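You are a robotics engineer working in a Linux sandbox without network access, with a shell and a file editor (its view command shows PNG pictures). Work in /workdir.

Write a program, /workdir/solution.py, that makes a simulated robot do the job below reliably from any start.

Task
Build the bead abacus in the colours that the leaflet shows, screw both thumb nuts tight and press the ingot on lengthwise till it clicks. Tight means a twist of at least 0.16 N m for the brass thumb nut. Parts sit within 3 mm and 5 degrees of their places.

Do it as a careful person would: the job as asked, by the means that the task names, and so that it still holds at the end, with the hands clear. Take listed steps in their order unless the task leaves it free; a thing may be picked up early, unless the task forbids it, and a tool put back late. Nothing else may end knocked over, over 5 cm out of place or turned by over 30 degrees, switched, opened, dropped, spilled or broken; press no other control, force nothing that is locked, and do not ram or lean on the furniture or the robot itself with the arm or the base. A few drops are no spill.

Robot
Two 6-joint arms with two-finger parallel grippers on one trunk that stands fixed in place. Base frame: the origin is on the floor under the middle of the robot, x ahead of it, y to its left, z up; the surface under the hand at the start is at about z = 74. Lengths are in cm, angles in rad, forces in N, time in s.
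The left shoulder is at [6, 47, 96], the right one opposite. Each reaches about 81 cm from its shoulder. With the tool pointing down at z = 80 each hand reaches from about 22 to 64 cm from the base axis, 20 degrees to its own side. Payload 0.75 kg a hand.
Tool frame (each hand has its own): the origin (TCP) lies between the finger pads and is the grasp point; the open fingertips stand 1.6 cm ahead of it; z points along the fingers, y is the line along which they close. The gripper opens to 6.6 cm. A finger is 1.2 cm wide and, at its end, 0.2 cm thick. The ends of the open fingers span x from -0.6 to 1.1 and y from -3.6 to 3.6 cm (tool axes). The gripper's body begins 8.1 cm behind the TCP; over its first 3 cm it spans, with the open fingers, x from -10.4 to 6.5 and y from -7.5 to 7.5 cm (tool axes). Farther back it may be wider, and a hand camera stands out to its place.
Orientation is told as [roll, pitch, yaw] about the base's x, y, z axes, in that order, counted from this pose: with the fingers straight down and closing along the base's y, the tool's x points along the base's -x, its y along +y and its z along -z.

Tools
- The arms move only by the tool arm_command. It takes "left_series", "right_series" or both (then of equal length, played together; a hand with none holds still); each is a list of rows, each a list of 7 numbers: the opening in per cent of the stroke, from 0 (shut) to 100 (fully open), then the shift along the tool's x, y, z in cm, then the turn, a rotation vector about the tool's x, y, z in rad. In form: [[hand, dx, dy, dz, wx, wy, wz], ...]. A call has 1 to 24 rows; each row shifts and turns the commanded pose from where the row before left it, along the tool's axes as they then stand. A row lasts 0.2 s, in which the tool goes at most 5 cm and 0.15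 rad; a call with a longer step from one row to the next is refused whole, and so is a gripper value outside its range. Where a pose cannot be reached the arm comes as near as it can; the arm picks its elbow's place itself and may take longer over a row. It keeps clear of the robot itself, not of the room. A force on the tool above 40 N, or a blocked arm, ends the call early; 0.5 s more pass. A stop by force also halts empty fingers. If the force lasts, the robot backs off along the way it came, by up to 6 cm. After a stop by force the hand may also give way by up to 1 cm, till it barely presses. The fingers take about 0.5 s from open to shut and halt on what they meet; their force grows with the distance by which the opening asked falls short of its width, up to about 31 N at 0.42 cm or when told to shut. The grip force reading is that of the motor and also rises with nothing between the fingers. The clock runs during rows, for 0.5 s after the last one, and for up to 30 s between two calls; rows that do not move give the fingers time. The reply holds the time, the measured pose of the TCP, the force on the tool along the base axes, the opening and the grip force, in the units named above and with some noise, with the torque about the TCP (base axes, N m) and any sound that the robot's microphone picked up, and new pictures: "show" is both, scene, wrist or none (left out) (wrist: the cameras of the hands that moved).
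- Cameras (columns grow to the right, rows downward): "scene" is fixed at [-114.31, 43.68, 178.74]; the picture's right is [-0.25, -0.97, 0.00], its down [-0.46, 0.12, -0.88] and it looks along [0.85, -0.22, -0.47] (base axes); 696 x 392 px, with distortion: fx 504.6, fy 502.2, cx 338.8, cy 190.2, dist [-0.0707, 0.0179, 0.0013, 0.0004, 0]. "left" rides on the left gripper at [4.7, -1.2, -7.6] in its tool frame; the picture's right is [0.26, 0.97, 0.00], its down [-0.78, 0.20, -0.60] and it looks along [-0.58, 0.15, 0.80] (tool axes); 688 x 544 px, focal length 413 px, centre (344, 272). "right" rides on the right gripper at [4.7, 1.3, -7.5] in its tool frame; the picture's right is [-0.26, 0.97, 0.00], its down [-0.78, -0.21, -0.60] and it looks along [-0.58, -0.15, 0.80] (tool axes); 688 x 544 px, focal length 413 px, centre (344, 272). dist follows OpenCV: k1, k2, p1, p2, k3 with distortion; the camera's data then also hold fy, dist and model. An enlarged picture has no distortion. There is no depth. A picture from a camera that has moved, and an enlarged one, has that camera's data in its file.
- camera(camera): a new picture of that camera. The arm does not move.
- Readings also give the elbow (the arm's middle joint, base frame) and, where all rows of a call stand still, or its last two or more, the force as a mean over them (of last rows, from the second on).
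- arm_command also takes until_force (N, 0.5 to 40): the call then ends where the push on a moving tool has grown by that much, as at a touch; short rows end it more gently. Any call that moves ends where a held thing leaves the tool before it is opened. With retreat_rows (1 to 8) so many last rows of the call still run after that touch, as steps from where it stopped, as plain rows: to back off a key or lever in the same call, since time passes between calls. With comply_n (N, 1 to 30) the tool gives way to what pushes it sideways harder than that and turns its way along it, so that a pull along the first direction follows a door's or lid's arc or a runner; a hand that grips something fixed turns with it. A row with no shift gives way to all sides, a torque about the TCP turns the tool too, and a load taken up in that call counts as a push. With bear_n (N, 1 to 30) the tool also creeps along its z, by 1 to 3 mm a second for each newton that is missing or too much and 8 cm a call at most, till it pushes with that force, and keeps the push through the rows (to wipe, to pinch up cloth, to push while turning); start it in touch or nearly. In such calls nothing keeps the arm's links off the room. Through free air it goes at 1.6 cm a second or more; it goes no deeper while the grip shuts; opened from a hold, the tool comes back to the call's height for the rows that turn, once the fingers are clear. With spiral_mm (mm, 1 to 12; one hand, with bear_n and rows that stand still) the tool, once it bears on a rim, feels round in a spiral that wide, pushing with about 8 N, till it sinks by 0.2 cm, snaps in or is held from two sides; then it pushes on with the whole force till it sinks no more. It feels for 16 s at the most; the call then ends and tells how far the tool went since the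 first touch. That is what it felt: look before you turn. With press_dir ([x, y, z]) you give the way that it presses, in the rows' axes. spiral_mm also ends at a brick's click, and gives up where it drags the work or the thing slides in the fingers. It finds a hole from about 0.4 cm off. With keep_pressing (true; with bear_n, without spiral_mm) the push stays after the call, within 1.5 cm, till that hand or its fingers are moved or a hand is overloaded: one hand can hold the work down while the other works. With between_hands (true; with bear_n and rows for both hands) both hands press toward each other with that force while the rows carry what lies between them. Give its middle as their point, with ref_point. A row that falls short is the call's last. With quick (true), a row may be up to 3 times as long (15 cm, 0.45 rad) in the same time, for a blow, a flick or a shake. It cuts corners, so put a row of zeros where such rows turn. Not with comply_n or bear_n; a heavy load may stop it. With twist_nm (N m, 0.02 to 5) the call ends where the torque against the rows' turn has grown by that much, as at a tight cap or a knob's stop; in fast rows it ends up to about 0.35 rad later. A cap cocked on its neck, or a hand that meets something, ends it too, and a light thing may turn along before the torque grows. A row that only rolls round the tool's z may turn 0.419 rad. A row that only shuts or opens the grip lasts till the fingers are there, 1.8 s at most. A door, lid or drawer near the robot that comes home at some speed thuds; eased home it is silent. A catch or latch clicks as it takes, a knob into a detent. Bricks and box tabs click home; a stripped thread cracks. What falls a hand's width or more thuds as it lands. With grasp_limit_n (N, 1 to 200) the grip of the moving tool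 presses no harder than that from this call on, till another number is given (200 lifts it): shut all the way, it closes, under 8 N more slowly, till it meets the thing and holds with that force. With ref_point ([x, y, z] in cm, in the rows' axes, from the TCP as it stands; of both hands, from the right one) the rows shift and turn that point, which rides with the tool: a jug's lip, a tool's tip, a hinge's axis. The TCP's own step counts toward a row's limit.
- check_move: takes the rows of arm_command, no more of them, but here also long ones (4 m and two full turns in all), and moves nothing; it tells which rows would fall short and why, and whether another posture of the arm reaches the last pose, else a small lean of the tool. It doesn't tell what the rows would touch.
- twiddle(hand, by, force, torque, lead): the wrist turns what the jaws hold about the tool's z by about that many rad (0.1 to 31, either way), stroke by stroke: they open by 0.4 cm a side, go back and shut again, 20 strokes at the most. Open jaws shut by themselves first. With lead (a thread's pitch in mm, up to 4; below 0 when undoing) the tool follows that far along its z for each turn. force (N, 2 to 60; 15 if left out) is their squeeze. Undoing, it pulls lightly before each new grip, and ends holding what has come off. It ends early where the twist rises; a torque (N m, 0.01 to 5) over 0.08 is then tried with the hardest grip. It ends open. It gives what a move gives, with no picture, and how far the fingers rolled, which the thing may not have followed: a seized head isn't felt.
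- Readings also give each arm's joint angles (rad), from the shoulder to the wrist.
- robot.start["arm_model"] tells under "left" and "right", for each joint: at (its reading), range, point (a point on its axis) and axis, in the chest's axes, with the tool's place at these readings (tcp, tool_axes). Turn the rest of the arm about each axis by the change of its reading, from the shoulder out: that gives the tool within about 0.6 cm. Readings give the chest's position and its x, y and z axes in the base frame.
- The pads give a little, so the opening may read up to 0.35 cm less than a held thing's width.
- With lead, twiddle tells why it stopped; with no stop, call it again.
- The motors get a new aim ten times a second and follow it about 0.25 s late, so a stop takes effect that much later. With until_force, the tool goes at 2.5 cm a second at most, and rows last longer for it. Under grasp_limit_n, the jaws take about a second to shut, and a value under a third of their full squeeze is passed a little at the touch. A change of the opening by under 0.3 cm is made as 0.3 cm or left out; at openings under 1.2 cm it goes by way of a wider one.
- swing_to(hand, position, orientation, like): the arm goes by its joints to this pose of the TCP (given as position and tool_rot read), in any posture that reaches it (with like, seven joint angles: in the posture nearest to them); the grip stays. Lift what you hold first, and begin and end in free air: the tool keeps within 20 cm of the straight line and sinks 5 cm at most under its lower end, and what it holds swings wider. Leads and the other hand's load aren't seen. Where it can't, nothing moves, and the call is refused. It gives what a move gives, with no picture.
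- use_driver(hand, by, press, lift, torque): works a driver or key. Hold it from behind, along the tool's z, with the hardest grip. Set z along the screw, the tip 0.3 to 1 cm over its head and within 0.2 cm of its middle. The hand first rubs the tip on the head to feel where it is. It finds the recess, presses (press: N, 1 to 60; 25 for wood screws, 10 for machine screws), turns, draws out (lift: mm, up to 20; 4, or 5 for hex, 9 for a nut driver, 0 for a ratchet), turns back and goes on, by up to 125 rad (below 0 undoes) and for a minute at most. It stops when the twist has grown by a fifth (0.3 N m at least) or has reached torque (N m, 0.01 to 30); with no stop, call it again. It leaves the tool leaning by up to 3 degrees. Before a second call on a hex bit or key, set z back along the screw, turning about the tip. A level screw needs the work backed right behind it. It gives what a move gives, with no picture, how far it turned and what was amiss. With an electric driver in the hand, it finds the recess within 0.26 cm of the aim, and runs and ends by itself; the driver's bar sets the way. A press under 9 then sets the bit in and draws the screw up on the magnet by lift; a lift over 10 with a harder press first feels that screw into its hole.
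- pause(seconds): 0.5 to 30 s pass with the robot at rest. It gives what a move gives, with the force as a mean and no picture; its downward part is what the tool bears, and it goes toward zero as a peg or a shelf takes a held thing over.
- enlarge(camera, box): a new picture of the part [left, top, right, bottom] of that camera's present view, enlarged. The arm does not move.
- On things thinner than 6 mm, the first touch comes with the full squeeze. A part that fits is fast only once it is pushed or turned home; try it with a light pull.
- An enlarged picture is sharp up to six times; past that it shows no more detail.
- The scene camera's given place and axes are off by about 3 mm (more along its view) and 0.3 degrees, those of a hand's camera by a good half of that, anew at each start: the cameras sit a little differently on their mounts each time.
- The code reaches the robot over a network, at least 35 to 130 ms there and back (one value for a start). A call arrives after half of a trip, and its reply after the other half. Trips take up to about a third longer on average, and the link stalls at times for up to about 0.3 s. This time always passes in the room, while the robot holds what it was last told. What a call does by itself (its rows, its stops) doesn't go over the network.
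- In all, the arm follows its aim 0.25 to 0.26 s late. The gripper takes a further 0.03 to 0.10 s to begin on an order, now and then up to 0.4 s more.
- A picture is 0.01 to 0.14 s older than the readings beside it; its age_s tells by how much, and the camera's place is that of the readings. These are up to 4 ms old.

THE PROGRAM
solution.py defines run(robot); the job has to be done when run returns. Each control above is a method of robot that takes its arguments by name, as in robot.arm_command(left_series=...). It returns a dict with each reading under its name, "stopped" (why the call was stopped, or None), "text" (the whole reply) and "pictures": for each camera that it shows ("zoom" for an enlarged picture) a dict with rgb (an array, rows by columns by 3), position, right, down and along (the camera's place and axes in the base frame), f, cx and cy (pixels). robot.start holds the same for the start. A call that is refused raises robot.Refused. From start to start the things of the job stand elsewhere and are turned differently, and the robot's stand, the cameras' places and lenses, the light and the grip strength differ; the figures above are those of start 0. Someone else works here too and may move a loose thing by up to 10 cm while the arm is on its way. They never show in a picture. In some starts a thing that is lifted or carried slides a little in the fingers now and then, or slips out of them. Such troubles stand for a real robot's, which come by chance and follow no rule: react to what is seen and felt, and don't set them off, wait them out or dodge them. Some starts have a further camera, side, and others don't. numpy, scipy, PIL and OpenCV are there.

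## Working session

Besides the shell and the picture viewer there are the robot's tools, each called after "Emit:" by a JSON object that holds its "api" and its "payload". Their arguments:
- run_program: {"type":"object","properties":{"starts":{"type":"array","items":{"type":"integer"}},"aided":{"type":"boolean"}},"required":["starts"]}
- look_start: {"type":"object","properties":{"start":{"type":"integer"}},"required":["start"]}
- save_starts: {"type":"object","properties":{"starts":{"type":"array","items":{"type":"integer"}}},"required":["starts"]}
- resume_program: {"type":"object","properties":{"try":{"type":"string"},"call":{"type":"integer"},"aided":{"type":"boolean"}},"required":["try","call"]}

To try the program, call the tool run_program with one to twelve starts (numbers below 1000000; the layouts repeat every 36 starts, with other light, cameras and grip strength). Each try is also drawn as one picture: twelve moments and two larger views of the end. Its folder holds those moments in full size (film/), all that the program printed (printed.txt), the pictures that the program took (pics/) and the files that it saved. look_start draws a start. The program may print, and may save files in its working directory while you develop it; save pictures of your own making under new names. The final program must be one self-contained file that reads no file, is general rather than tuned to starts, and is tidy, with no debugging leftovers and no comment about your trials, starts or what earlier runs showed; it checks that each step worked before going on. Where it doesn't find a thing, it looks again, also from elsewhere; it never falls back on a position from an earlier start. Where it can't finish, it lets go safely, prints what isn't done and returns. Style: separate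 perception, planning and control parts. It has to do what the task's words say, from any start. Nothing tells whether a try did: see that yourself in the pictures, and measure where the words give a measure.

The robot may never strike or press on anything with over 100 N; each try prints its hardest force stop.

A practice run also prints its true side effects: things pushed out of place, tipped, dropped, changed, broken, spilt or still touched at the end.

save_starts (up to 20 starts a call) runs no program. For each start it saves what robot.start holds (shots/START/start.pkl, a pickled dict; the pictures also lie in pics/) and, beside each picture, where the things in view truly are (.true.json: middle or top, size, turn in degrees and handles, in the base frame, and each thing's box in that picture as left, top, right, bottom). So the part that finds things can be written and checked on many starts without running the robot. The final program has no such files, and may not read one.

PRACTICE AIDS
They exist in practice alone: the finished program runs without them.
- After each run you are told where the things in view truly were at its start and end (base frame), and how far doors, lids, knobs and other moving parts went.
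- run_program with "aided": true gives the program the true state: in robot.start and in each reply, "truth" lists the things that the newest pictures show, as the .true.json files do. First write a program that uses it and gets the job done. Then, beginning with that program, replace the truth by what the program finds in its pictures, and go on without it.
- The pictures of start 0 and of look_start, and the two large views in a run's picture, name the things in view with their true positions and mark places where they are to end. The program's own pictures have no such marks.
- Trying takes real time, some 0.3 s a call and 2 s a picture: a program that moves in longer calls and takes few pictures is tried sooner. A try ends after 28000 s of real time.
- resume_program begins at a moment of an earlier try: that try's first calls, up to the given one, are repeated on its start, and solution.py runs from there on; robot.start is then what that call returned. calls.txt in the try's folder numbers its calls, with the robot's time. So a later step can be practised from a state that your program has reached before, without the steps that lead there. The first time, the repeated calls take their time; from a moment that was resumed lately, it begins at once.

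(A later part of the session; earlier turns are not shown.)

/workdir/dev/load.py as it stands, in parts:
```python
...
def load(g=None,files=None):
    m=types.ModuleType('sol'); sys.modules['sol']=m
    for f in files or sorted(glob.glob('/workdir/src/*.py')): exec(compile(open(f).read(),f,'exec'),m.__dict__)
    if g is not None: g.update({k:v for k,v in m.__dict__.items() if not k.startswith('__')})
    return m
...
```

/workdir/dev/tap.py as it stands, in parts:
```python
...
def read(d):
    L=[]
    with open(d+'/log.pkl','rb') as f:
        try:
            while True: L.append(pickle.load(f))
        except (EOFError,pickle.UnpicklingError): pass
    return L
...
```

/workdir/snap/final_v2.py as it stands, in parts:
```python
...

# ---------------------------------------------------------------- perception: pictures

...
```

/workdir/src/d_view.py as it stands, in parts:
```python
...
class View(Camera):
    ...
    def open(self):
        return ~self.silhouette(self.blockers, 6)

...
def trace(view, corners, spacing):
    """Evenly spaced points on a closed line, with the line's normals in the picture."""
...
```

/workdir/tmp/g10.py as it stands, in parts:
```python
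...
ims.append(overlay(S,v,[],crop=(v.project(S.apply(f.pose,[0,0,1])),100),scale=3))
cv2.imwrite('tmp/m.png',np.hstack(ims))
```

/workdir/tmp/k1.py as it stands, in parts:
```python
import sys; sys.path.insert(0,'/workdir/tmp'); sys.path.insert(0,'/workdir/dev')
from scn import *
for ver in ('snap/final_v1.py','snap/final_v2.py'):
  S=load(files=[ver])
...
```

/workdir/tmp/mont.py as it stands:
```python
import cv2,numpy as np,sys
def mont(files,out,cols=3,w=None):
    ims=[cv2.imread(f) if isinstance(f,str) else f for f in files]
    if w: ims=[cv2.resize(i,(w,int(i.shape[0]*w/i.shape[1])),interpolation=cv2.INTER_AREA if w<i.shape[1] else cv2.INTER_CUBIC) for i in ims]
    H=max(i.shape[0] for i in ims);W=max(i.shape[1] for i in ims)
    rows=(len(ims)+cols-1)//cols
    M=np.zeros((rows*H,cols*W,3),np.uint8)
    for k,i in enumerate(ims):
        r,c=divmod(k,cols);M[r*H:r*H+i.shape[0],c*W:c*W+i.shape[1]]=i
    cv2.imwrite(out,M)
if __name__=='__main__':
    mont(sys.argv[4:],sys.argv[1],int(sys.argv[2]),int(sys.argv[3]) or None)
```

Emit:
{"api": "run_program", "payload": {"starts": [0,1,2,3,6,7,8,9,10,12,14,16], "aided": true}}

```text
start 0: the program ran to its end; ended at 34 s after 409 calls; force stops 0; side effects: none; picture: runs/033_start0/film.png
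truly, at the start (base frame, cm): abacus foot middle [54.7, 5.4, 82.7], turned -84.0 degrees; abacus bead middle [38.4, 35.6, 74.8], turned 176.0 degrees; abacus bead middle [66.4, 24.1, 74.8], turned 33.0 degrees; abacus bead middle [54.0, 20.3, 74.8], turned 172.0 degrees; abacus bead middle [46.6, -21.2, 74.8], turned 9.0 degrees; abacus bead middle [30.9, 5.1, 74.8], turned -126.0 degrees; abacus bead middle [36.1, 14.1, 74.8], turned -91.0 degrees; abacus bead middle [49.4, 43.2, 74.8], turned -76.0 degrees; abacus bead middle [53.3, 31.7, 74.8], turned 44.0 degrees; abacus bead middle [33.1, -4.4, 74.8], turned -127.0 degrees; abacus bead middle [45.8, -11.6, 74.8], turned -10.0 degrees; abacus bead middle [31.4, -23.7, 74.8], turned 20.0 degrees; abacus bead middle [46.1, 1.3, 74.8], turned -72.0 degrees; abacus bead middle [39.7, -19.6, 74.8], turned 80.0 degrees; abacus bead middle [44.3, 30.9, 74.8], turned 25.0 degrees; abacus beam middle [64.7, 38.0, 74.6], turned 174.0 degrees
truly, at the end (base frame, cm): abacus foot middle [54.7, 5.4, 82.7], turned -84.0 degrees; abacus bead middle [38.4, 35.6, 74.8], turned 176.0 degrees; abacus bead middle [66.4, 24.1, 74.8], turned 33.0 degrees; abacus bead middle [54.0, 20.3, 74.8], turned 172.0 degrees; abacus bead middle [46.6, -21.2, 74.8], turned 9.0 degrees; abacus bead middle [30.9, 5.1, 74.8], turned -126.0 degrees; abacus bead middle [56.1, -31.6, 74.8], turned -112.0 degrees; abacus bead middle [36.1, 14.1, 74.8], turned -91.0 degrees; abacus bead middle [49.4, 43.2, 74.8], turned -76.0 degrees; abacus bead middle [53.3, 31.7, 74.8], turned 44.0 degrees; abacus bead middle [33.1, -4.4, 74.8], turned -127.0 degrees; abacus bead middle [45.8, -11.6, 74.8], turned -10.0 degrees; abacus bead middle [31.4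, -23.7, 74.8], turned 20.0 degrees; abacus bead middle [46.1, 1.3, 74.8], turned -72.0 degrees; abacus bead middle [39.7, -19.6, 74.8], turned 80.0 degrees; abacus bead middle [44.3, 30.9, 74.8], turned 25.0 degrees
The abacus is built.

start 1: the program ran to its end; ended at 330 s after 184 calls; force stops 0; side effects: none; picture: runs/033_start1/film.png
truly, at the start (base frame, cm): abacus foot middle [41.3, -5.4, 82.7], turned -92.0 degrees; abacus bead middle [38.6, 34.0, 74.8], turned -132.0 degrees; abacus bead middle [46.5, 14.3, 74.8], turned 159.0 degrees; abacus bead middle [26.5, 5.3, 74.8], turned 142.0 degrees; abacus bead middle [48.6, 2.2, 74.8], turned 91.0 degrees; abacus bead middle [41.1, 9.9, 74.8], turned -34.0 degrees; abacus bead middle [59.4, -11.3, 74.8], turned -158.0 degrees; abacus bead middle [29.5, -10.7, 74.8], turned -88.0 degrees; abacus bead middle [51.3, 19.8, 74.8], turned 142.0 degrees; abacus bead middle [33.3, 1.1, 74.8], turned 48.0 degrees; abacus bead middle [56.3, -25.3, 74.8], turned 138.0 degrees; abacus bead middle [30.9, 14.4, 74.8], turned -100.0 degrees; abacus bead middle [28.0, -19.0, 74.8], turned -62.0 degrees; abacus bead middle [33.1, -33.8, 74.8], turned 69.0 degrees; abacus beam middle [54.4, 31.8, 74.6], turned 47.0 degrees; abacus top rail middle [43.3, -30.6, 74.7], turned 118.0 degrees
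truly, at the end (base frame, cm): abacus foot middle [41.3, -5.4, 82.7], turned -92.0 degrees; abacus bead middle [38.6, 34.0, 74.8], turned -132.0 degrees; abacus bead middle [30.0, -0.9, 75.3], turned -46.0 degrees; abacus bead middle [48.7, 2.3, 74.8], turned 92.0 degrees; abacus bead middle [41.1, 9.9, 74.8], turned -34.0 degrees; abacus bead middle [59.4, -11.3, 74.8], turned -158.0 degrees; abacus bead middle [29.5, -10.7, 74.8], turned -88.0 degrees; abacus bead middle [51.3, 19.8, 74.8], turned 142.0 degrees; abacus bead middle [33.3, 1.1, 74.8], turned 48.0 degrees; abacus bead middle [56.3, -25.3, 74.8], turned 138.0 degrees; abacus bead middle [30.9, 14.4, 74.8], turned -100.0 degrees; abacus bead middle [28.0, -19.0, 74.8], turned -62.0 degrees; abacus bead middle [20.9, 18.6, 74.8], turned -127.0 degrees; abacus bead middle [33.1, -33.8, 74.8], turned 69.0 degrees; abacus bead middle [27.3, 34.0, 74.8], turned -169.0 degrees; abacus beam middle [54.7, 32.3, 74.6], turned 50.0 degrees
The abacus is built.

start 2: the program ran to its end; ended at 337 s after 187 calls; force stops 0; side effects: none; picture: runs/033_start2/film.png
truly, at the start (base frame, cm): abacus foot middle [44.3, 8.6, 82.7], turned -91.0 degrees; abacus bead middle [30.1, 3.6, 74.8], turned -127.0 degrees; abacus bead middle [37.9, 31.4, 74.8], turned -2.0 degrees; abacus bead middle [30.8, 46.6, 74.8], turned 107.0 degrees; abacus bead middle [56.7, -13.7, 74.8], turned -168.0 degrees; abacus bead middle [41.5, 23.4, 74.8], turned -38.0 degrees; abacus bead middle [54.7, 2.5, 74.8], turned 71.0 degrees; abacus bead middle [56.7, 24.3, 74.8], turned 134.0 degrees; abacus bead middle [31.2, 12.3, 74.8], turned 177.0 degrees; abacus bead middle [28.1, -13.0, 74.8], turned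 -30.0 degrees; abacus bead middle [53.8, 10.7, 74.8], turned 68.0 degrees; abacus bead middle [24.7, -3.6, 74.8], turned -156.0 degrees; abacus bead middle [35.2, 21.5, 74.8], turned 123.0 degrees; abacus beam middle [47.7, 32.7, 74.6], turned -88.0 degrees; abacus top rail middle [44.0, -25.1, 74.7], turned 178.0 degrees; brass thumb nut middle [37.0, 36.4, 75.1], turned -134.0 degrees
truly, at the end (base frame, cm): abacus foot middle [44.3, 8.6, 82.7], turned -91.0 degrees; abacus bead middle [30.1, 3.6, 74.8], turned -127.0 degrees; abacus bead middle [37.9, 31.4, 74.8], turned -2.0 degrees; abacus bead middle [30.8, 46.6, 74.8], turned 107.0 degrees; abacus bead middle [56.7, -13.7, 74.8], turned -168.0 degrees; abacus bead middle [41.5, 23.4, 74.8], turned -38.0 degrees; abacus bead middle [54.7, 2.5, 74.8], turned 71.0 degrees; abacus bead middle [23.2, 32.0, 74.8], turned 105.0 degrees; abacus bead middle [24.6, 20.9, 74.8], turned 118.0 degrees; abacus bead middle [56.7, 24.3, 74.8], turned 134.0 degrees; abacus bead middle [31.2, 12.3, 74.8], turned 177.0 degrees; abacus bead middle [28.1, -13.0, 74.8], turned -30.0 degrees; abacus bead middle [53.8, 10.7, 74.8], turned 68.0 degrees; abacus bead middle [21.5, 8.2, 74.8], turned 35.0 degrees; abacus bead middle [20.6, -7.9, 74.8], turned 67.0 degrees; abacus bead middle [35.2, 21.5, 74.8], turned 123.0 degrees
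The abacus is built.

start 3: the program ran to its end; ended at 274 s after 159 calls; force stops 0; side effects: none; picture: runs/033_start3/film.png
truly, at the start (base frame, cm): abacus foot middle [38.3, 5.0, 82.7], turned 96.0 degrees; abacus bead middle [40.0, 25.2, 74.8], turned -176.0 degrees; abacus bead middle [60.6, 14.1, 74.8], turned 177.0 degrees; abacus bead middle [53.4, 30.5, 74.8], turned 23.0 degrees; abacus bead middle [40.0, -25.6, 74.8], turned 93.0 degrees; abacus bead middle [62.3, 31.9, 74.8], turned -131.0 degrees; abacus bead middle [34.4, 25.4, 74.8], turned -174.0 degrees; abacus bead middle [36.8, 38.8, 74.8], turned 146.0 degrees; abacus bead middle [37.8, -13.9, 74.8], turned 136.0 degrees; abacus bead middle [61.1, -9.2, 74.8], turned 146.0 degrees; abacus bead middle [50.8, -5.3, 74.8], turned -139.0 degrees; abacus bead middle [36.5, 48.5, 74.8], turned 106.0 degrees; abacus bead middle [48.4, -21.8, 74.8], turned 165.0 degrees; abacus bead middle [53.4, 23.9, 74.8], turned -21.0 degrees; abacus beam middle [54.6, 42.7, 74.6], turned -163.0 degrees; abacus top rail middle [28.4, -10.2, 74.7], turned -89.0 degrees
truly, at the end (base frame, cm): abacus foot middle [38.3, 5.0, 82.7], turned 96.0 degrees; abacus bead middle [40.0, 25.2, 74.8], turned -176.0 degrees; abacus bead middle [53.4, 30.5, 74.8], turned 23.0 degrees; abacus bead middle [40.0, -25.6, 74.8], turned 93.0 degrees; abacus bead middle [62.3, 31.9, 74.8], turned -131.0 degrees; abacus bead middle [26.6, 14.3, 74.8], turned -77.0 degrees; abacus bead middle [55.5, 11.0, 74.8], turned -34.0 degrees; abacus bead middle [34.4, 25.4, 74.8], turned -174.0 degrees; abacus bead middle [36.8, 38.8, 74.8], turned 146.0 degrees; abacus bead middle [61.1, -9.2, 74.8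], turned 146.0 degrees; abacus bead middle [36.5, 48.5, 74.8], turned 106.0 degrees; abacus bead middle [48.4, -21.8, 74.8], turned 165.0 degrees; abacus beam middle [54.0, 43.2, 74.6], turned -151.0 degrees; abacus top rail middle [31.7, -18.1, 74.7], turned -92.0 degrees; brass thumb nut middle [40.4, 32.5, 75.1], turned 76.0 degrees
The abacus is built.

start 6: the program ran to its end; ended at 281 s after 171 calls; force stops 0; side effects: none; picture: runs/033_start6/film.png
truly, at the start (base frame, cm): abacus foot middle [45.8, -7.8, 82.7], turned -90.0 degrees; abacus bead middle [53.7, 16.5, 74.8], turned 20.0 degrees; abacus bead middle [66.4, 17.7, 74.8], turned 89.0 degrees; abacus bead middle [38.2, -10.3, 74.8], turned -66.0 degrees; abacus bead middle [32.7, -25.3, 74.8], turned -163.0 degrees; abacus bead middle [25.6, 17.1, 74.8], turned 34.0 degrees; abacus bead middle [55.0, -18.5, 74.8], turned -141.0 degrees; abacus bead middle [37.5, 5.3, 74.8], turned -125.0 degrees; abacus bead middle [34.8, -4.9, 74.8], turned 177.0 degrees; abacus bead middle [52.9, 7.8, 74.8], turned 27.0 degrees; abacus bead middle [26.9, -11.8, 74.8], turned -127.0 degrees; abacus bead middle [28.1, -34.9, 74.8], turned 165.0 degrees; abacus bead middle [40.2, -39.0, 74.8], turned 139.0 degrees; abacus bead middle [31.1, 6.2, 74.8], turned -19.0 degrees; abacus bead middle [32.1, -47.6, 74.8], turned -127.0 degrees; abacus bead middle [60.8, -4.6, 74.8], turned -49.0 degrees
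truly, at the end (base frame, cm): abacus foot middle [45.8, -7.8, 82.7], turned -90.0 degrees; abacus bead middle [53.7, 16.5, 74.8], turned 20.0 degrees; abacus bead middle [66.4, 17.7, 74.8], turned 89.0 degrees; abacus bead middle [38.2, -10.3, 74.8], turned -66.0 degrees; abacus bead middle [32.7, -25.3, 74.8], turned -163.0 degrees; abacus bead middle [25.6, 17.1, 74.8], turned 34.0 degrees; abacus bead middle [55.0, -18.5, 74.8], turned -141.0 degrees; abacus bead middle [37.5, 5.3, 74.8], turned -125.0 degrees; abacus bead middle [34.8, -4.9, 74.8], turned 177.0 degrees; abacus bead middle [52.9, 7.8, 74.8], turned 27.0 degrees; abacus bead middle [27.3, -11.8, 74.8], turned -125.0 degrees; abacus bead middle [28.1, -34.9, 74.8], turned 165.0 degrees; abacus bead middle [40.2, -39.0, 74.8], turned 139.0 degrees; abacus bead middle [31.0, 6.4, 74.8], turned -18.0 degrees; abacus bead middle [32.1, -47.6, 74.8], turned -127.0 degrees; abacus bead middle [60.8, -4.6, 74.8], turned -49.0 degrees
The abacus is built.

start 7: the program ran to its end; ended at 317 s after 185 calls; force stops 0; side effects: none; picture: runs/033_start7/film.png
truly, at the start (base frame, cm): abacus foot middle [53.0, -15.7, 82.7], turned -85.0 degrees; abacus bead middle [45.9, 0.7, 74.8], turned 75.0 degrees; abacus bead middle [53.2, 0.9, 74.8], turned 131.0 degrees; abacus bead middle [31.4, 11.7, 74.8], turned -130.0 degrees; abacus bead middle [64.6, -13.1, 74.8], turned 147.0 degrees; abacus bead middle [52.7, 13.1, 74.8], turned 67.0 degrees; abacus bead middle [42.6, -18.5, 74.8], turned 87.0 degrees; abacus bead middle [42.1, 20.2, 74.8], turned 118.0 degrees; abacus bead middle [38.0, 3.6, 74.8], turned -161.0 degrees; abacus bead middle [41.7, 31.0, 74.8],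 turned 95.0 degrees; abacus bead middle [26.6, -26.6, 74.8], turned 134.0 degrees; abacus bead middle [38.3, -2.5, 74.8], turned -101.0 degrees; abacus bead middle [64.0, -27.1, 74.8], turned 77.0 degrees; abacus bead middle [39.6, -9.2, 74.8], turned -18.0 degrees; abacus bead middle [47.5, -34.3, 74.8], turned -97.0 degrees; abacus bead middle [30.0, 21.8, 74.8], turned 68.0 degrees
truly, at the end (base frame, cm): abacus foot middle [53.0, -15.7, 82.7], turned -85.0 degrees; abacus bead middle [50.8, 0.1, 74.8], turned 97.0 degrees; abacus bead middle [53.4, 0.9, 74.8], turned 130.0 degrees; abacus bead middle [31.4, 11.7, 74.8], turned -130.0 degrees; abacus bead middle [64.6, -13.1, 74.8], turned 147.0 degrees; abacus bead middle [52.7, 13.1, 74.8], turned 67.0 degrees; abacus bead middle [42.6, -18.5, 74.8], turned 87.0 degrees; abacus bead middle [42.1, 20.2, 74.8], turned 118.0 degrees; abacus bead middle [38.0, 3.6, 74.8], turned -161.0 degrees; abacus bead middle [41.7, 31.0, 74.8], turned 95.0 degrees; abacus bead middle [26.6, -26.6, 74.8], turned 134.0 degrees; abacus bead middle [38.3, -2.5, 74.8], turned -101.0 degrees; abacus bead middle [64.0, -27.1, 74.8], turned 77.0 degrees; abacus bead middle [39.6, -9.2, 74.8], turned -18.0 degrees; abacus bead middle [47.5, -34.3, 74.8], turned -97.0 degrees; abacus bead middle [30.0, 21.8, 74.8], turned 68.0 degrees
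The abacus is built.

start 8: the program ran to its end; ended at 317 s after 178 calls; force stops 0; side effects: none; picture: runs/033_start8/film.png
truly, at the start (base frame, cm): abacus foot middle [45.2, 3.5, 82.7], turned -91.0 degrees; abacus bead middle [29.0, 32.3, 74.8], turned 168.0 degrees; abacus bead middle [59.6, 10.8, 74.8], turned 171.0 degrees; abacus bead middle [31.2, 41.2, 74.8], turned 172.0 degrees; abacus bead middle [37.2, 2.2, 74.8], turned -97.0 degrees; abacus bead middle [36.6, 12.6, 74.8], turned -35.0 degrees; abacus bead middle [55.3, 0.1, 74.8], turned -29.0 degrees; abacus bead middle [40.0, 37.6, 74.8], turned 60.0 degrees; abacus bead middle [35.7, 20.3, 74.8], turned 162.0 degrees; abacus bead middle [36.3, 25.9, 74.8], turned 171.0 degrees; abacus bead middle [29.7, -18.6, 74.8], turned -28.0 degrees; abacus bead middle [44.8, -30.4, 74.8], turned -78.0 degrees; abacus bead middle [60.3, -16.5, 74.8], turned 1.0 degrees; abacus bead middle [43.9, 19.0, 74.8], turned 175.0 degrees; abacus bead middle [28.9, 1.8, 74.8], turned -34.0 degrees; abacus bead middle [27.9, 18.8, 74.8], turned -77.0 degrees
truly, at the end (base frame, cm): abacus foot middle [45.2, 3.5, 82.7], turned -91.0 degrees; abacus bead middle [29.0, 32.3, 74.8], turned 168.0 degrees; abacus bead middle [59.6, 10.8, 74.8], turned 171.0 degrees; abacus bead middle [31.2, 41.2, 74.8], turned 172.0 degrees; abacus bead middle [37.2, 2.2, 74.8], turned -97.0 degrees; abacus bead middle [36.6, 12.6, 74.8], turned -35.0 degrees; abacus bead middle [55.3, 0.1, 74.8], turned -29.0 degrees; abacus bead middle [40.0, 37.6, 74.8], turned 60.0 degrees; abacus bead middle [35.7, 20.3, 74.8], turned 162.0 degrees; abacus bead middle [36.3, 25.9, 74.8], turned 171.0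 degrees; abacus bead middle [29.7, -18.6, 74.8], turned -28.0 degrees; abacus bead middle [44.8, -30.4, 74.8], turned -78.0 degrees; abacus bead middle [60.3, -16.5, 74.8], turned 1.0 degrees; abacus bead middle [43.7, 19.1, 74.8], turned 174.0 degrees; abacus bead middle [28.9, 1.8, 74.8], turned -34.0 degrees; abacus bead middle [27.9, 18.8, 74.8], turned -77.0 degrees
The abacus is built.

start 9: the program ran to its end; ended at 316 s after 190 calls; force stops 0; side effects: none; picture: runs/033_start9/film.png
truly, at the start (base frame, cm): abacus foot middle [52.5, -2.6, 82.7], turned -21.0 degrees; abacus bead middle [33.6, 15.8, 74.8], turned -150.0 degrees; abacus bead middle [63.9, 15.0, 74.8], turned -23.0 degrees; abacus bead middle [44.2, 19.2, 74.8], turned -89.0 degrees; abacus bead middle [25.6, -27.3, 74.8], turned -173.0 degrees; abacus bead middle [64.6, 29.0, 74.8], turned -98.0 degrees; abacus bead middle [37.9, -17.9, 74.8], turned 109.0 degrees; abacus bead middle [42.5, 25.4, 74.8], turned -151.0 degrees; abacus bead middle [51.4, 12.6, 74.8], turned -22.0 degrees; abacus bead middle [28.1, 10.0, 74.8], turned 62.0 degrees; abacus bead middle [46.6, -40.7, 74.8], turned -158.0 degrees; abacus bead middle [25.1, -9.1, 74.8], turned -117.0 degrees; abacus bead middle [26.9, -32.3, 74.8], turned -15.0 degrees; abacus bead middle [26.1, 36.1, 74.8], turned 104.0 degrees; abacus bead middle [36.8, -7.7, 74.8], turned 175.0 degrees; abacus bead middle [36.9, 9.3, 74.8], turned 92.0 degrees
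truly, at the end (base frame, cm): abacus foot middle [52.5, -2.6, 82.7], turned -21.0 degrees; abacus bead middle [33.6, 15.8, 74.8], turned -150.0 degrees; abacus bead middle [63.9, 15.0, 74.8], turned -23.0 degrees; abacus bead middle [44.2, 19.3, 74.8], turned -89.0 degrees; abacus bead middle [25.6, -27.3, 74.8], turned -173.0 degrees; abacus bead middle [64.6, 29.0, 74.8], turned -98.0 degrees; abacus bead middle [37.9, -17.9, 74.8], turned 109.0 degrees; abacus bead middle [42.5, 25.4, 74.8], turned -151.0 degrees; abacus bead middle [51.4, 12.6, 74.8], turned -22.0 degrees; abacus bead middle [30.6, 7.1, 74.8], turned 17.0 degrees; abacus bead middle [46.6, -40.7, 74.8], turned -158.0 degrees; abacus bead middle [25.0, -9.1, 74.8], turned -117.0 degrees; abacus bead middle [26.9, -32.3, 74.8], turned -15.0 degrees; abacus bead middle [26.1, 36.1, 74.8], turned 104.0 degrees; abacus bead middle [36.8, -7.7, 74.8], turned 175.0 degrees; abacus bead middle [36.9, 9.3, 74.8], turned 92.0 degrees
The abacus is built.

start 10: the program ran to its end; ended at 297 s after 174 calls; force stops 0; side effects: none; picture: runs/033_start10/film.png
truly, at the start (base frame, cm): abacus foot middle [41.0, 2.0, 82.7], turned -90.0 degrees; abacus bead middle [28.8, 24.8, 74.8], turned 0.0 degrees; abacus bead middle [30.9, 2.5, 74.8], turned 171.0 degrees; abacus bead middle [20.4, 2.8, 74.8], turned 98.0 degrees; abacus bead middle [38.5, -16.7, 74.8], turned 74.0 degrees; abacus bead middle [59.2, 25.2, 74.8], turned 104.0 degrees; abacus bead middle [56.3, -3.4, 74.8], turned 112.0 degrees; abacus bead middle [33.9, 33.1, 74.8], turned -170.0 degrees; abacus bead middle [25.3, 35.2, 74.8], turned -128.0 degrees; abacus bead middle [25.8, 8.8, 74.8], turned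 52.0 degrees; abacus bead middle [25.9, -8.0, 74.8], turned 173.0 degrees; abacus bead middle [50.9, -26.2, 74.8], turned -25.0 degrees; abacus bead middle [46.6, -15.6, 74.8], turned -107.0 degrees; abacus bead middle [42.7, 24.3, 74.8], turned -177.0 degrees; abacus bead middle [35.1, -28.6, 74.8], turned -126.0 degrees; abacus bead middle [53.4, 8.9, 74.8], turned -113.0 degrees
truly, at the end (base frame, cm): abacus foot middle [41.0, 2.0, 82.7], turned -90.0 degrees; abacus bead middle [28.8, 24.8, 74.8], turned 0.0 degrees; abacus bead middle [30.9, 2.5, 74.8], turned 171.0 degrees; abacus bead middle [20.4, 2.8, 74.8], turned 98.0 degrees; abacus bead middle [38.5, -16.7, 74.8], turned 74.0 degrees; abacus bead middle [59.2, 25.2, 74.8], turned 104.0 degrees; abacus bead middle [56.3, -3.4, 74.8], turned 112.0 degrees; abacus bead middle [33.9, 33.1, 74.8], turned -170.0 degrees; abacus bead middle [25.3, 35.2, 74.8], turned -128.0 degrees; abacus bead middle [25.7, 8.9, 74.8], turned 51.0 degrees; abacus bead middle [25.8, -8.1, 74.8], turned 173.0 degrees; abacus bead middle [50.9, -26.2, 74.8], turned -25.0 degrees; abacus bead middle [46.6, -15.6, 74.8], turned -107.0 degrees; abacus bead middle [42.7, 24.3, 74.8], turned -177.0 degrees; abacus bead middle [35.1, -28.6, 74.8], turned -126.0 degrees; abacus bead middle [53.4, 8.9, 74.8], turned -113.0 degrees
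The abacus is built.

start 12: the program ran to its end; ended at 320 s after 187 calls; force stops 0; side effects: abacus nut1 on the floor; picture: runs/033_start12/film.png
truly, at the start (base frame, cm): abacus foot middle [52.0, -4.7, 82.7], turned 2.0 degrees; abacus bead middle [55.9, 5.9, 74.8], turned 165.0 degrees; abacus bead middle [33.0, -8.1, 74.8], turned 125.0 degrees; abacus bead middle [60.8, 13.2, 74.8], turned 93.0 degrees; abacus bead middle [26.2, -9.1, 74.8], turned -95.0 degrees; abacus bead middle [38.1, 30.5, 74.8], turned 106.0 degrees; abacus bead middle [35.6, -2.4, 74.8], turned -8.0 degrees; abacus bead middle [62.8, 20.7, 74.8], turned -138.0 degrees; abacus bead middle [29.4, 9.5, 74.8], turned 25.0 degrees; abacus bead middle [30.1, 1.0, 74.8], turned 87.0 degrees; abacus bead middle [39.0, 5.8, 74.8], turned 121.0 degrees; abacus bead middle [34.2, -21.3, 74.8], turned -108.0 degrees; abacus bead middle [66.5, -22.3, 74.8], turned 15.0 degrees; abacus bead middle [25.1, 2.4, 74.8], turned 15.0 degrees; abacus bead middle [39.8, -13.3, 74.8], turned 11.0 degrees; abacus bead middle [33.6, 24.7, 74.8], turned 137.0 degrees
truly, at the end (base frame, cm): abacus foot middle [52.0, -4.7, 82.7], turned 2.0 degrees; abacus bead middle [55.9, 5.9, 74.8], turned 165.0 degrees; abacus bead middle [33.0, -8.1, 74.8], turned 125.0 degrees; abacus bead middle [60.8, 13.2, 74.8], turned 93.0 degrees; abacus bead middle [24.2, -10.5, 74.8], turned -95.0 degrees; abacus bead middle [38.1, 30.5, 74.8], turned 106.0 degrees; abacus bead middle [35.6, -2.4, 74.8], turned -8.0 degrees; abacus bead middle [62.8, 20.7, 74.8], turned -138.0 degrees; abacus bead middle [29.4, 9.5, 74.8], turned 25.0 degrees; abacus bead middle [30.1, 1.0, 74.8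], turned 87.0 degrees; abacus bead middle [39.0, 5.8, 74.8], turned 121.0 degrees; abacus bead middle [34.2, -21.3, 74.8], turned -108.0 degrees; abacus bead middle [66.5, -22.3, 74.8], turned 15.0 degrees; abacus bead middle [22.7, -3.4, 74.8], turned -74.0 degrees; abacus bead middle [39.8, -13.3, 74.8], turned 10.0 degrees; abacus bead middle [33.6, 24.7, 74.8], turned 137.0 degrees
The abacus is built.

start 14: the program ran to its end; ended at 332 s after 188 calls; force stops 0; side effects: none; picture: runs/033_start14/film.png
truly, at the start (base frame, cm): abacus foot middle [41.4, 6.4, 82.7], turned -88.0 degrees; abacus bead middle [41.4, 32.4, 74.8], turned 122.0 degrees; abacus bead middle [39.5, -15.3, 74.8], turned 51.0 degrees; abacus bead middle [49.8, 13.8, 74.8], turned -143.0 degrees; abacus bead middle [34.2, 39.4, 74.8], turned -12.0 degrees; abacus bead middle [33.6, -11.5, 74.8], turned 6.0 degrees; abacus bead middle [51.8, 1.3, 74.8], turned 37.0 degrees; abacus bead middle [49.5, -25.5, 74.8], turned 67.0 degrees; abacus beam middle [57.2, 30.3, 74.6], turned -101.0 degrees; abacus top rail middle [28.4, -30.2, 74.7], turned 17.0 degrees; brass thumb nut middle [49.9, -8.3, 75.1], turned 148.0 degrees; leaflet middle [71.0, -4.5, 87.3], turned -91.0 degrees
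truly, at the end (base frame, cm): abacus foot middle [41.4, 6.4, 82.7], turned -88.0 degrees; abacus bead middle [41.4, 32.4, 74.8], turned 122.0 degrees; abacus bead middle [22.5, 22.1, 74.8], turned 100.0 degrees; abacus bead middle [30.9, 13.5, 74.8], turned 76.0 degrees; abacus bead middle [55.4, 12.7, 74.8], turned -5.0 degrees; abacus bead middle [28.5, 19.0, 74.8], turned 156.0 degrees; abacus bead middle [32.5, 24.5, 74.8], turned 159.0 degrees; abacus bead middle [49.8, 13.8, 74.8], turned -143.0 degrees; abacus bead middle [34.2, 39.4, 74.8], turned -12.0 degrees; abacus bead middle [29.6, -0.8, 74.8], turned 44.0 degrees; abacus bead middle [31.6, 7.9, 74.8], turned 112.0 degrees; abacus bead middle [49.5, -25.5, 74.8], turned 67.0 degrees; abacus bead middle [22.7, 6.4, 74.8], turned -9.0 degrees; abacus beam middle [57.4, 30.3, 74.6], turned -101.0 degrees; abacus top rail middle [30.2, -36.4, 74.7], turned 22.0 degrees; brass thumb nut middle [26.8, 27.8, 75.1], turned -136.0 degrees
The abacus is built.

start 16: the program ran to its end; ended at 326 s after 190 calls; force stops 0; side effects: none; picture: runs/033_start16/film.png
truly, at the start (base frame, cm): abacus foot middle [46.0, 2.0, 82.7], turned -90.0 degrees; abacus bead middle [33.9, 38.1, 74.8], turned 60.0 degrees; abacus bead middle [40.7, 39.0, 74.8], turned -2.0 degrees; abacus bead middle [39.1, 23.5, 74.8], turned 65.0 degrees; abacus bead middle [47.0, -21.6, 74.8], turned 10.0 degrees; abacus bead middle [33.8, 13.1, 74.8], turned -119.0 degrees; abacus bead middle [39.5, -29.3, 74.8], turned 180.0 degrees; abacus bead middle [26.6, 36.6, 74.8], turned 74.0 degrees; abacus bead middle [29.2, 28.9, 74.8], turned -174.0 degrees; abacus bead middle [28.5, 23.6, 74.8],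 turned -109.0 degrees; abacus bead middle [25.3, -16.6, 74.8], turned -155.0 degrees; abacus bead middle [36.2, -0.3, 74.8], turned 89.0 degrees; abacus bead middle [54.2, 11.4, 74.8], turned -128.0 degrees; abacus bead middle [45.8, 17.9, 74.8], turned -177.0 degrees; abacus bead middle [58.8, 1.9, 74.8], turned 139.0 degrees; abacus bead middle [58.5, 18.2, 74.8], turned 106.0 degrees
truly, at the end (base frame, cm): abacus foot middle [46.0, 2.0, 82.7], turned -90.0 degrees; abacus bead middle [33.9, 38.1, 74.8], turned 60.0 degrees; abacus bead middle [40.7, 39.0, 74.8], turned -2.0 degrees; abacus bead middle [39.1, 23.5, 74.8], turned 65.0 degrees; abacus bead middle [47.0, -21.6, 74.8], turned 10.0 degrees; abacus bead middle [33.8, 13.1, 74.8], turned -119.0 degrees; abacus bead middle [39.5, -29.3, 74.8], turned 180.0 degrees; abacus bead middle [26.6, 36.6, 74.8], turned 74.0 degrees; abacus bead middle [29.2, 28.9, 74.8], turned -174.0 degrees; abacus bead middle [28.5, 23.6, 74.8], turned -109.0 degrees; abacus bead middle [25.3, -16.6, 74.8], turned -155.0 degrees; abacus bead middle [36.2, -0.3, 74.8], turned 89.0 degrees; abacus bead middle [54.1, 11.4, 74.8], turned -129.0 degrees; abacus bead middle [50.3, 21.1, 74.8], turned 79.0 degrees; abacus bead middle [58.8, 1.9, 74.8], turned 139.0 degrees; abacus bead middle [58.5, 18.2, 74.8], turned 106.0 degrees
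The abacus is built.
```

```bash
cd /workdir; python3 - <<'E'
import re,glob,ast
for d in sorted(glob.glob('runs/033_start*')):
    for l in open(d+'/trace.txt'):
        if l.startswith('DROP'):
            m=re.match(r'DROP (\d+) (\w+) \[(.*?)\] \((.*?)\) (\[.*\])',l); t=ast.literal_eval(m.group(5))
            if not t: print(d[9:],m.group(1),m.group(2),'not in view'); continue
            t=t[0]
            if t['tilt']>3: print(d[9:],m.group(1),m.group(2),m.group(3),m.group(4),t['centre'],'yaw',t['yaw'],'tilt',t['tilt'])
        elif l.startswith(('setback','Trace')): print(d[9:],l[:100].strip())
E
grep -c DROP runs/033_start*/trace.txt | tr '\n' ' '; grep -v "NOTE" runs/033_start0/trace.txt | awk '{printf "%s/%s:%s ", $1,$2,$3}'; echo; grep -v NOTE runs/033_start0/trace.txt | head -3
```

```text
start1 42 nut not in view
start1 setback the nut part isn't where it was
start1 60 ingot not in view
start1 77 red 26.1  5.6 True, 0.59 [30.0, -0.9, 75.3] yaw -46.0 tilt 90
start10 setback a part slipped out of the left hand
start10 55 ingot not in view
start10 96 beam not in view
start10 113 rail not in view
start12 42 nut not in view
start12 56 ingot not in view
start12 69 nut not in view
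start12 109 beam not in view
start12 126 rail not in view
start14 43 ingot not in view
start14 55 nut not in view
start14 127 rail  29.1 -30.3 True, 1.25 [30.2, -36.4, 74.7] yaw 22.0 tilt 180
start16 44 nut not in view
start16 57 nut not in view
start16 72 ingot not in view
start16 87 yellow 45.5 18.  True, -0.82 [50.3, 21.1, 74.8] yaw 79.0 tilt 180
start16 114 rail not in view
start2 55 nut 37.2 36.6 True, -0.73 [35.9, 39.0, 75.1] yaw -178.0 tilt 180
start2 69 ingot  32.4 -19.  True, -0.56 [39.9, -17.0, 75.2] yaw -23.0 tilt 74
start2 83 yellow 25.  -3.6 True, -0.41 [20.6, -7.9, 74.8] yaw 67.0 tilt 180
start3 setback the nut part isn't where it was
start3 setback the right hand doesn't get to where it should
start6 43 nut not in view
start6 55 nut not in view
start6 95 beam not in view
start6 110 rail not in view
start7 42 nut not in view
start7 55 ingot not in view
start7 69 nut not in view
start7 95 red 46.6  0.3 True, -0.4 [50.8, 0.1, 74.8] yaw 97.0 tilt 180
start7 124 rail not in view
start8 42 nut not in view
start8 56 nut not in view
start8 70 ingot not in view
start8 99 beam not in view
start8 117 rail not in view
start9 45 ingot not in view
start9 59 nut not in view
start9 72 nut not in view
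start9 97 green 27.9  9.7 False, -0.78 [30.6, 7.1, 74.8] yaw 17.0 tilt 180
start9 112 beam not in view
start9 129 rail not in view
runs/033_start0/trace.txt:0 runs/033_start1/trace.txt:6 runs/033_start10/trace.txt:5 runs/033_start12/trace.txt:7 runs/033_start14/trace.txt:7 runs/033_start16/trace.txt:7 runs/033_start2/trace.txt:7 runs/033_start3/trace.txt:4 runs/033_start6/trace.txt:6 runs/033_start7/trace.txt:7 runs/033_start8/trace.txt:6 runs/033_start9/trace.txt:7 0/0:17.25 0/30:19.5 0/60:22.0 0/90:25.0 0/120:28.25 0/150:29.0 0/330:19.5 1/0:17.75 1/30:20.25 1/60:22.75 1/90:25.25 1/120:27.25 1/150:29.0 1/180:29.0 1/300:22.75 1/330:20.25 2/0:18.5 2/30:21.25 2/60:23.5 2/90:25.25 2/120:26.25 2/150:29.0 2/180:29.0 2/300:23.5 2/330:21.25 3/0:23.25 3/30:23.0 3/60:24.75 3/90:25.25 3/120:25.0 3/150:23.25 3/180:20.5 3/270:25.25 3/300:24.75 3/330:22.75 4/0:25.25 4/30:25.0 4/90:25.25 4/120:24.0 4/150:22.25 4/180:19.5 4/270:25.25 4/300:25.5 4/330:23.75 5/0:26.5 5/120:23.25 5/150:21.25 5/180:18.25 5/270:25.25 5/300:26.25 5/330:25.25 6/120:23.0 6/150:20.5 6/180:18.0 6/300:27.0 6/330:26.5 7/150:20.0 7/180:17.75 7/300:27.75 7/330:27.75 8/150:19.75 8/180:17.5 8/300:28.25 8/330:28.5 9/150:19.5 9/180:17.25 9/300:28.5 9/330:29.0 
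0 0 17.25 "right hand would fall short: row 3 (row 3: the arm would meet the robot's body; short by 0.4 cm and 0.0 rad; no clear posture reaches the last pose from here)" | 'every row is in reach'
0 30 19.5 "right hand would fall short: row 3 (row 3: the arm would meet the robot's body; short by 0.5 cm and 0.0 rad; no clear posture reaches the last pose from here; i" | 'right hand would fall short: row 3 (row 3: the arm would mee'
0 60 22.0 "right hand would fall short: row 3 (row 3: the arm would meet the robot's body; short by 0.5 cm and 0.0 rad; no clear posture reaches the last pose from here; i" | 'right hand would fall short: row 3 (row 3: the arm would mee'
```

```bash
cd /workdir && cat > tmp/k2.py <<'E'
import re,glob,sys; sys.path.insert(0,'/workdir/dev')
from load import *; from tap import *
S=load(files=['snap/final_v2.py'])
rows={'nut':[],'ingot':[],'bar':[]}
for d in sorted(glob.glob('runs/033_start*')):
    L=read(d)
    for l in open(d+'/trace.txt'):
        if l.startswith('DROP'):
            m=re.match(r'DROP (\d+) (\w+) \[(.*?)\]',l); n=int(m.group(1)); kind=m.group(2)
            if kind in S.COLOURS: continue
            p=list(L[n][2]['pictures'].values())[0]; im=cv2.imread(d+'/'+p['file'].split('/')[-1])
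            im=(255*(im/255)**.7).astype(np.uint8)
            im=cv2.resize(im[:420,60:620],(280,210),interpolation=cv2.INTER_AREA); cv2.putText(im,f'{d[14:]}:{n}',(2,12),0,.45,(255,255,255))
            rows['bar' if kind in S.BARS else kind].append(im)
ims=sum(rows.values(),[]); ims+=[np.zeros_like(ims[0])]*(-len(ims)%7)
cv2.imwrite('tmp/m.png',np.vstack([np.hstack(ims[i:i+7]) for i in range(0,len(ims),7)]))
E
python3 tmp/k2.py
```

```text
(no output)
```

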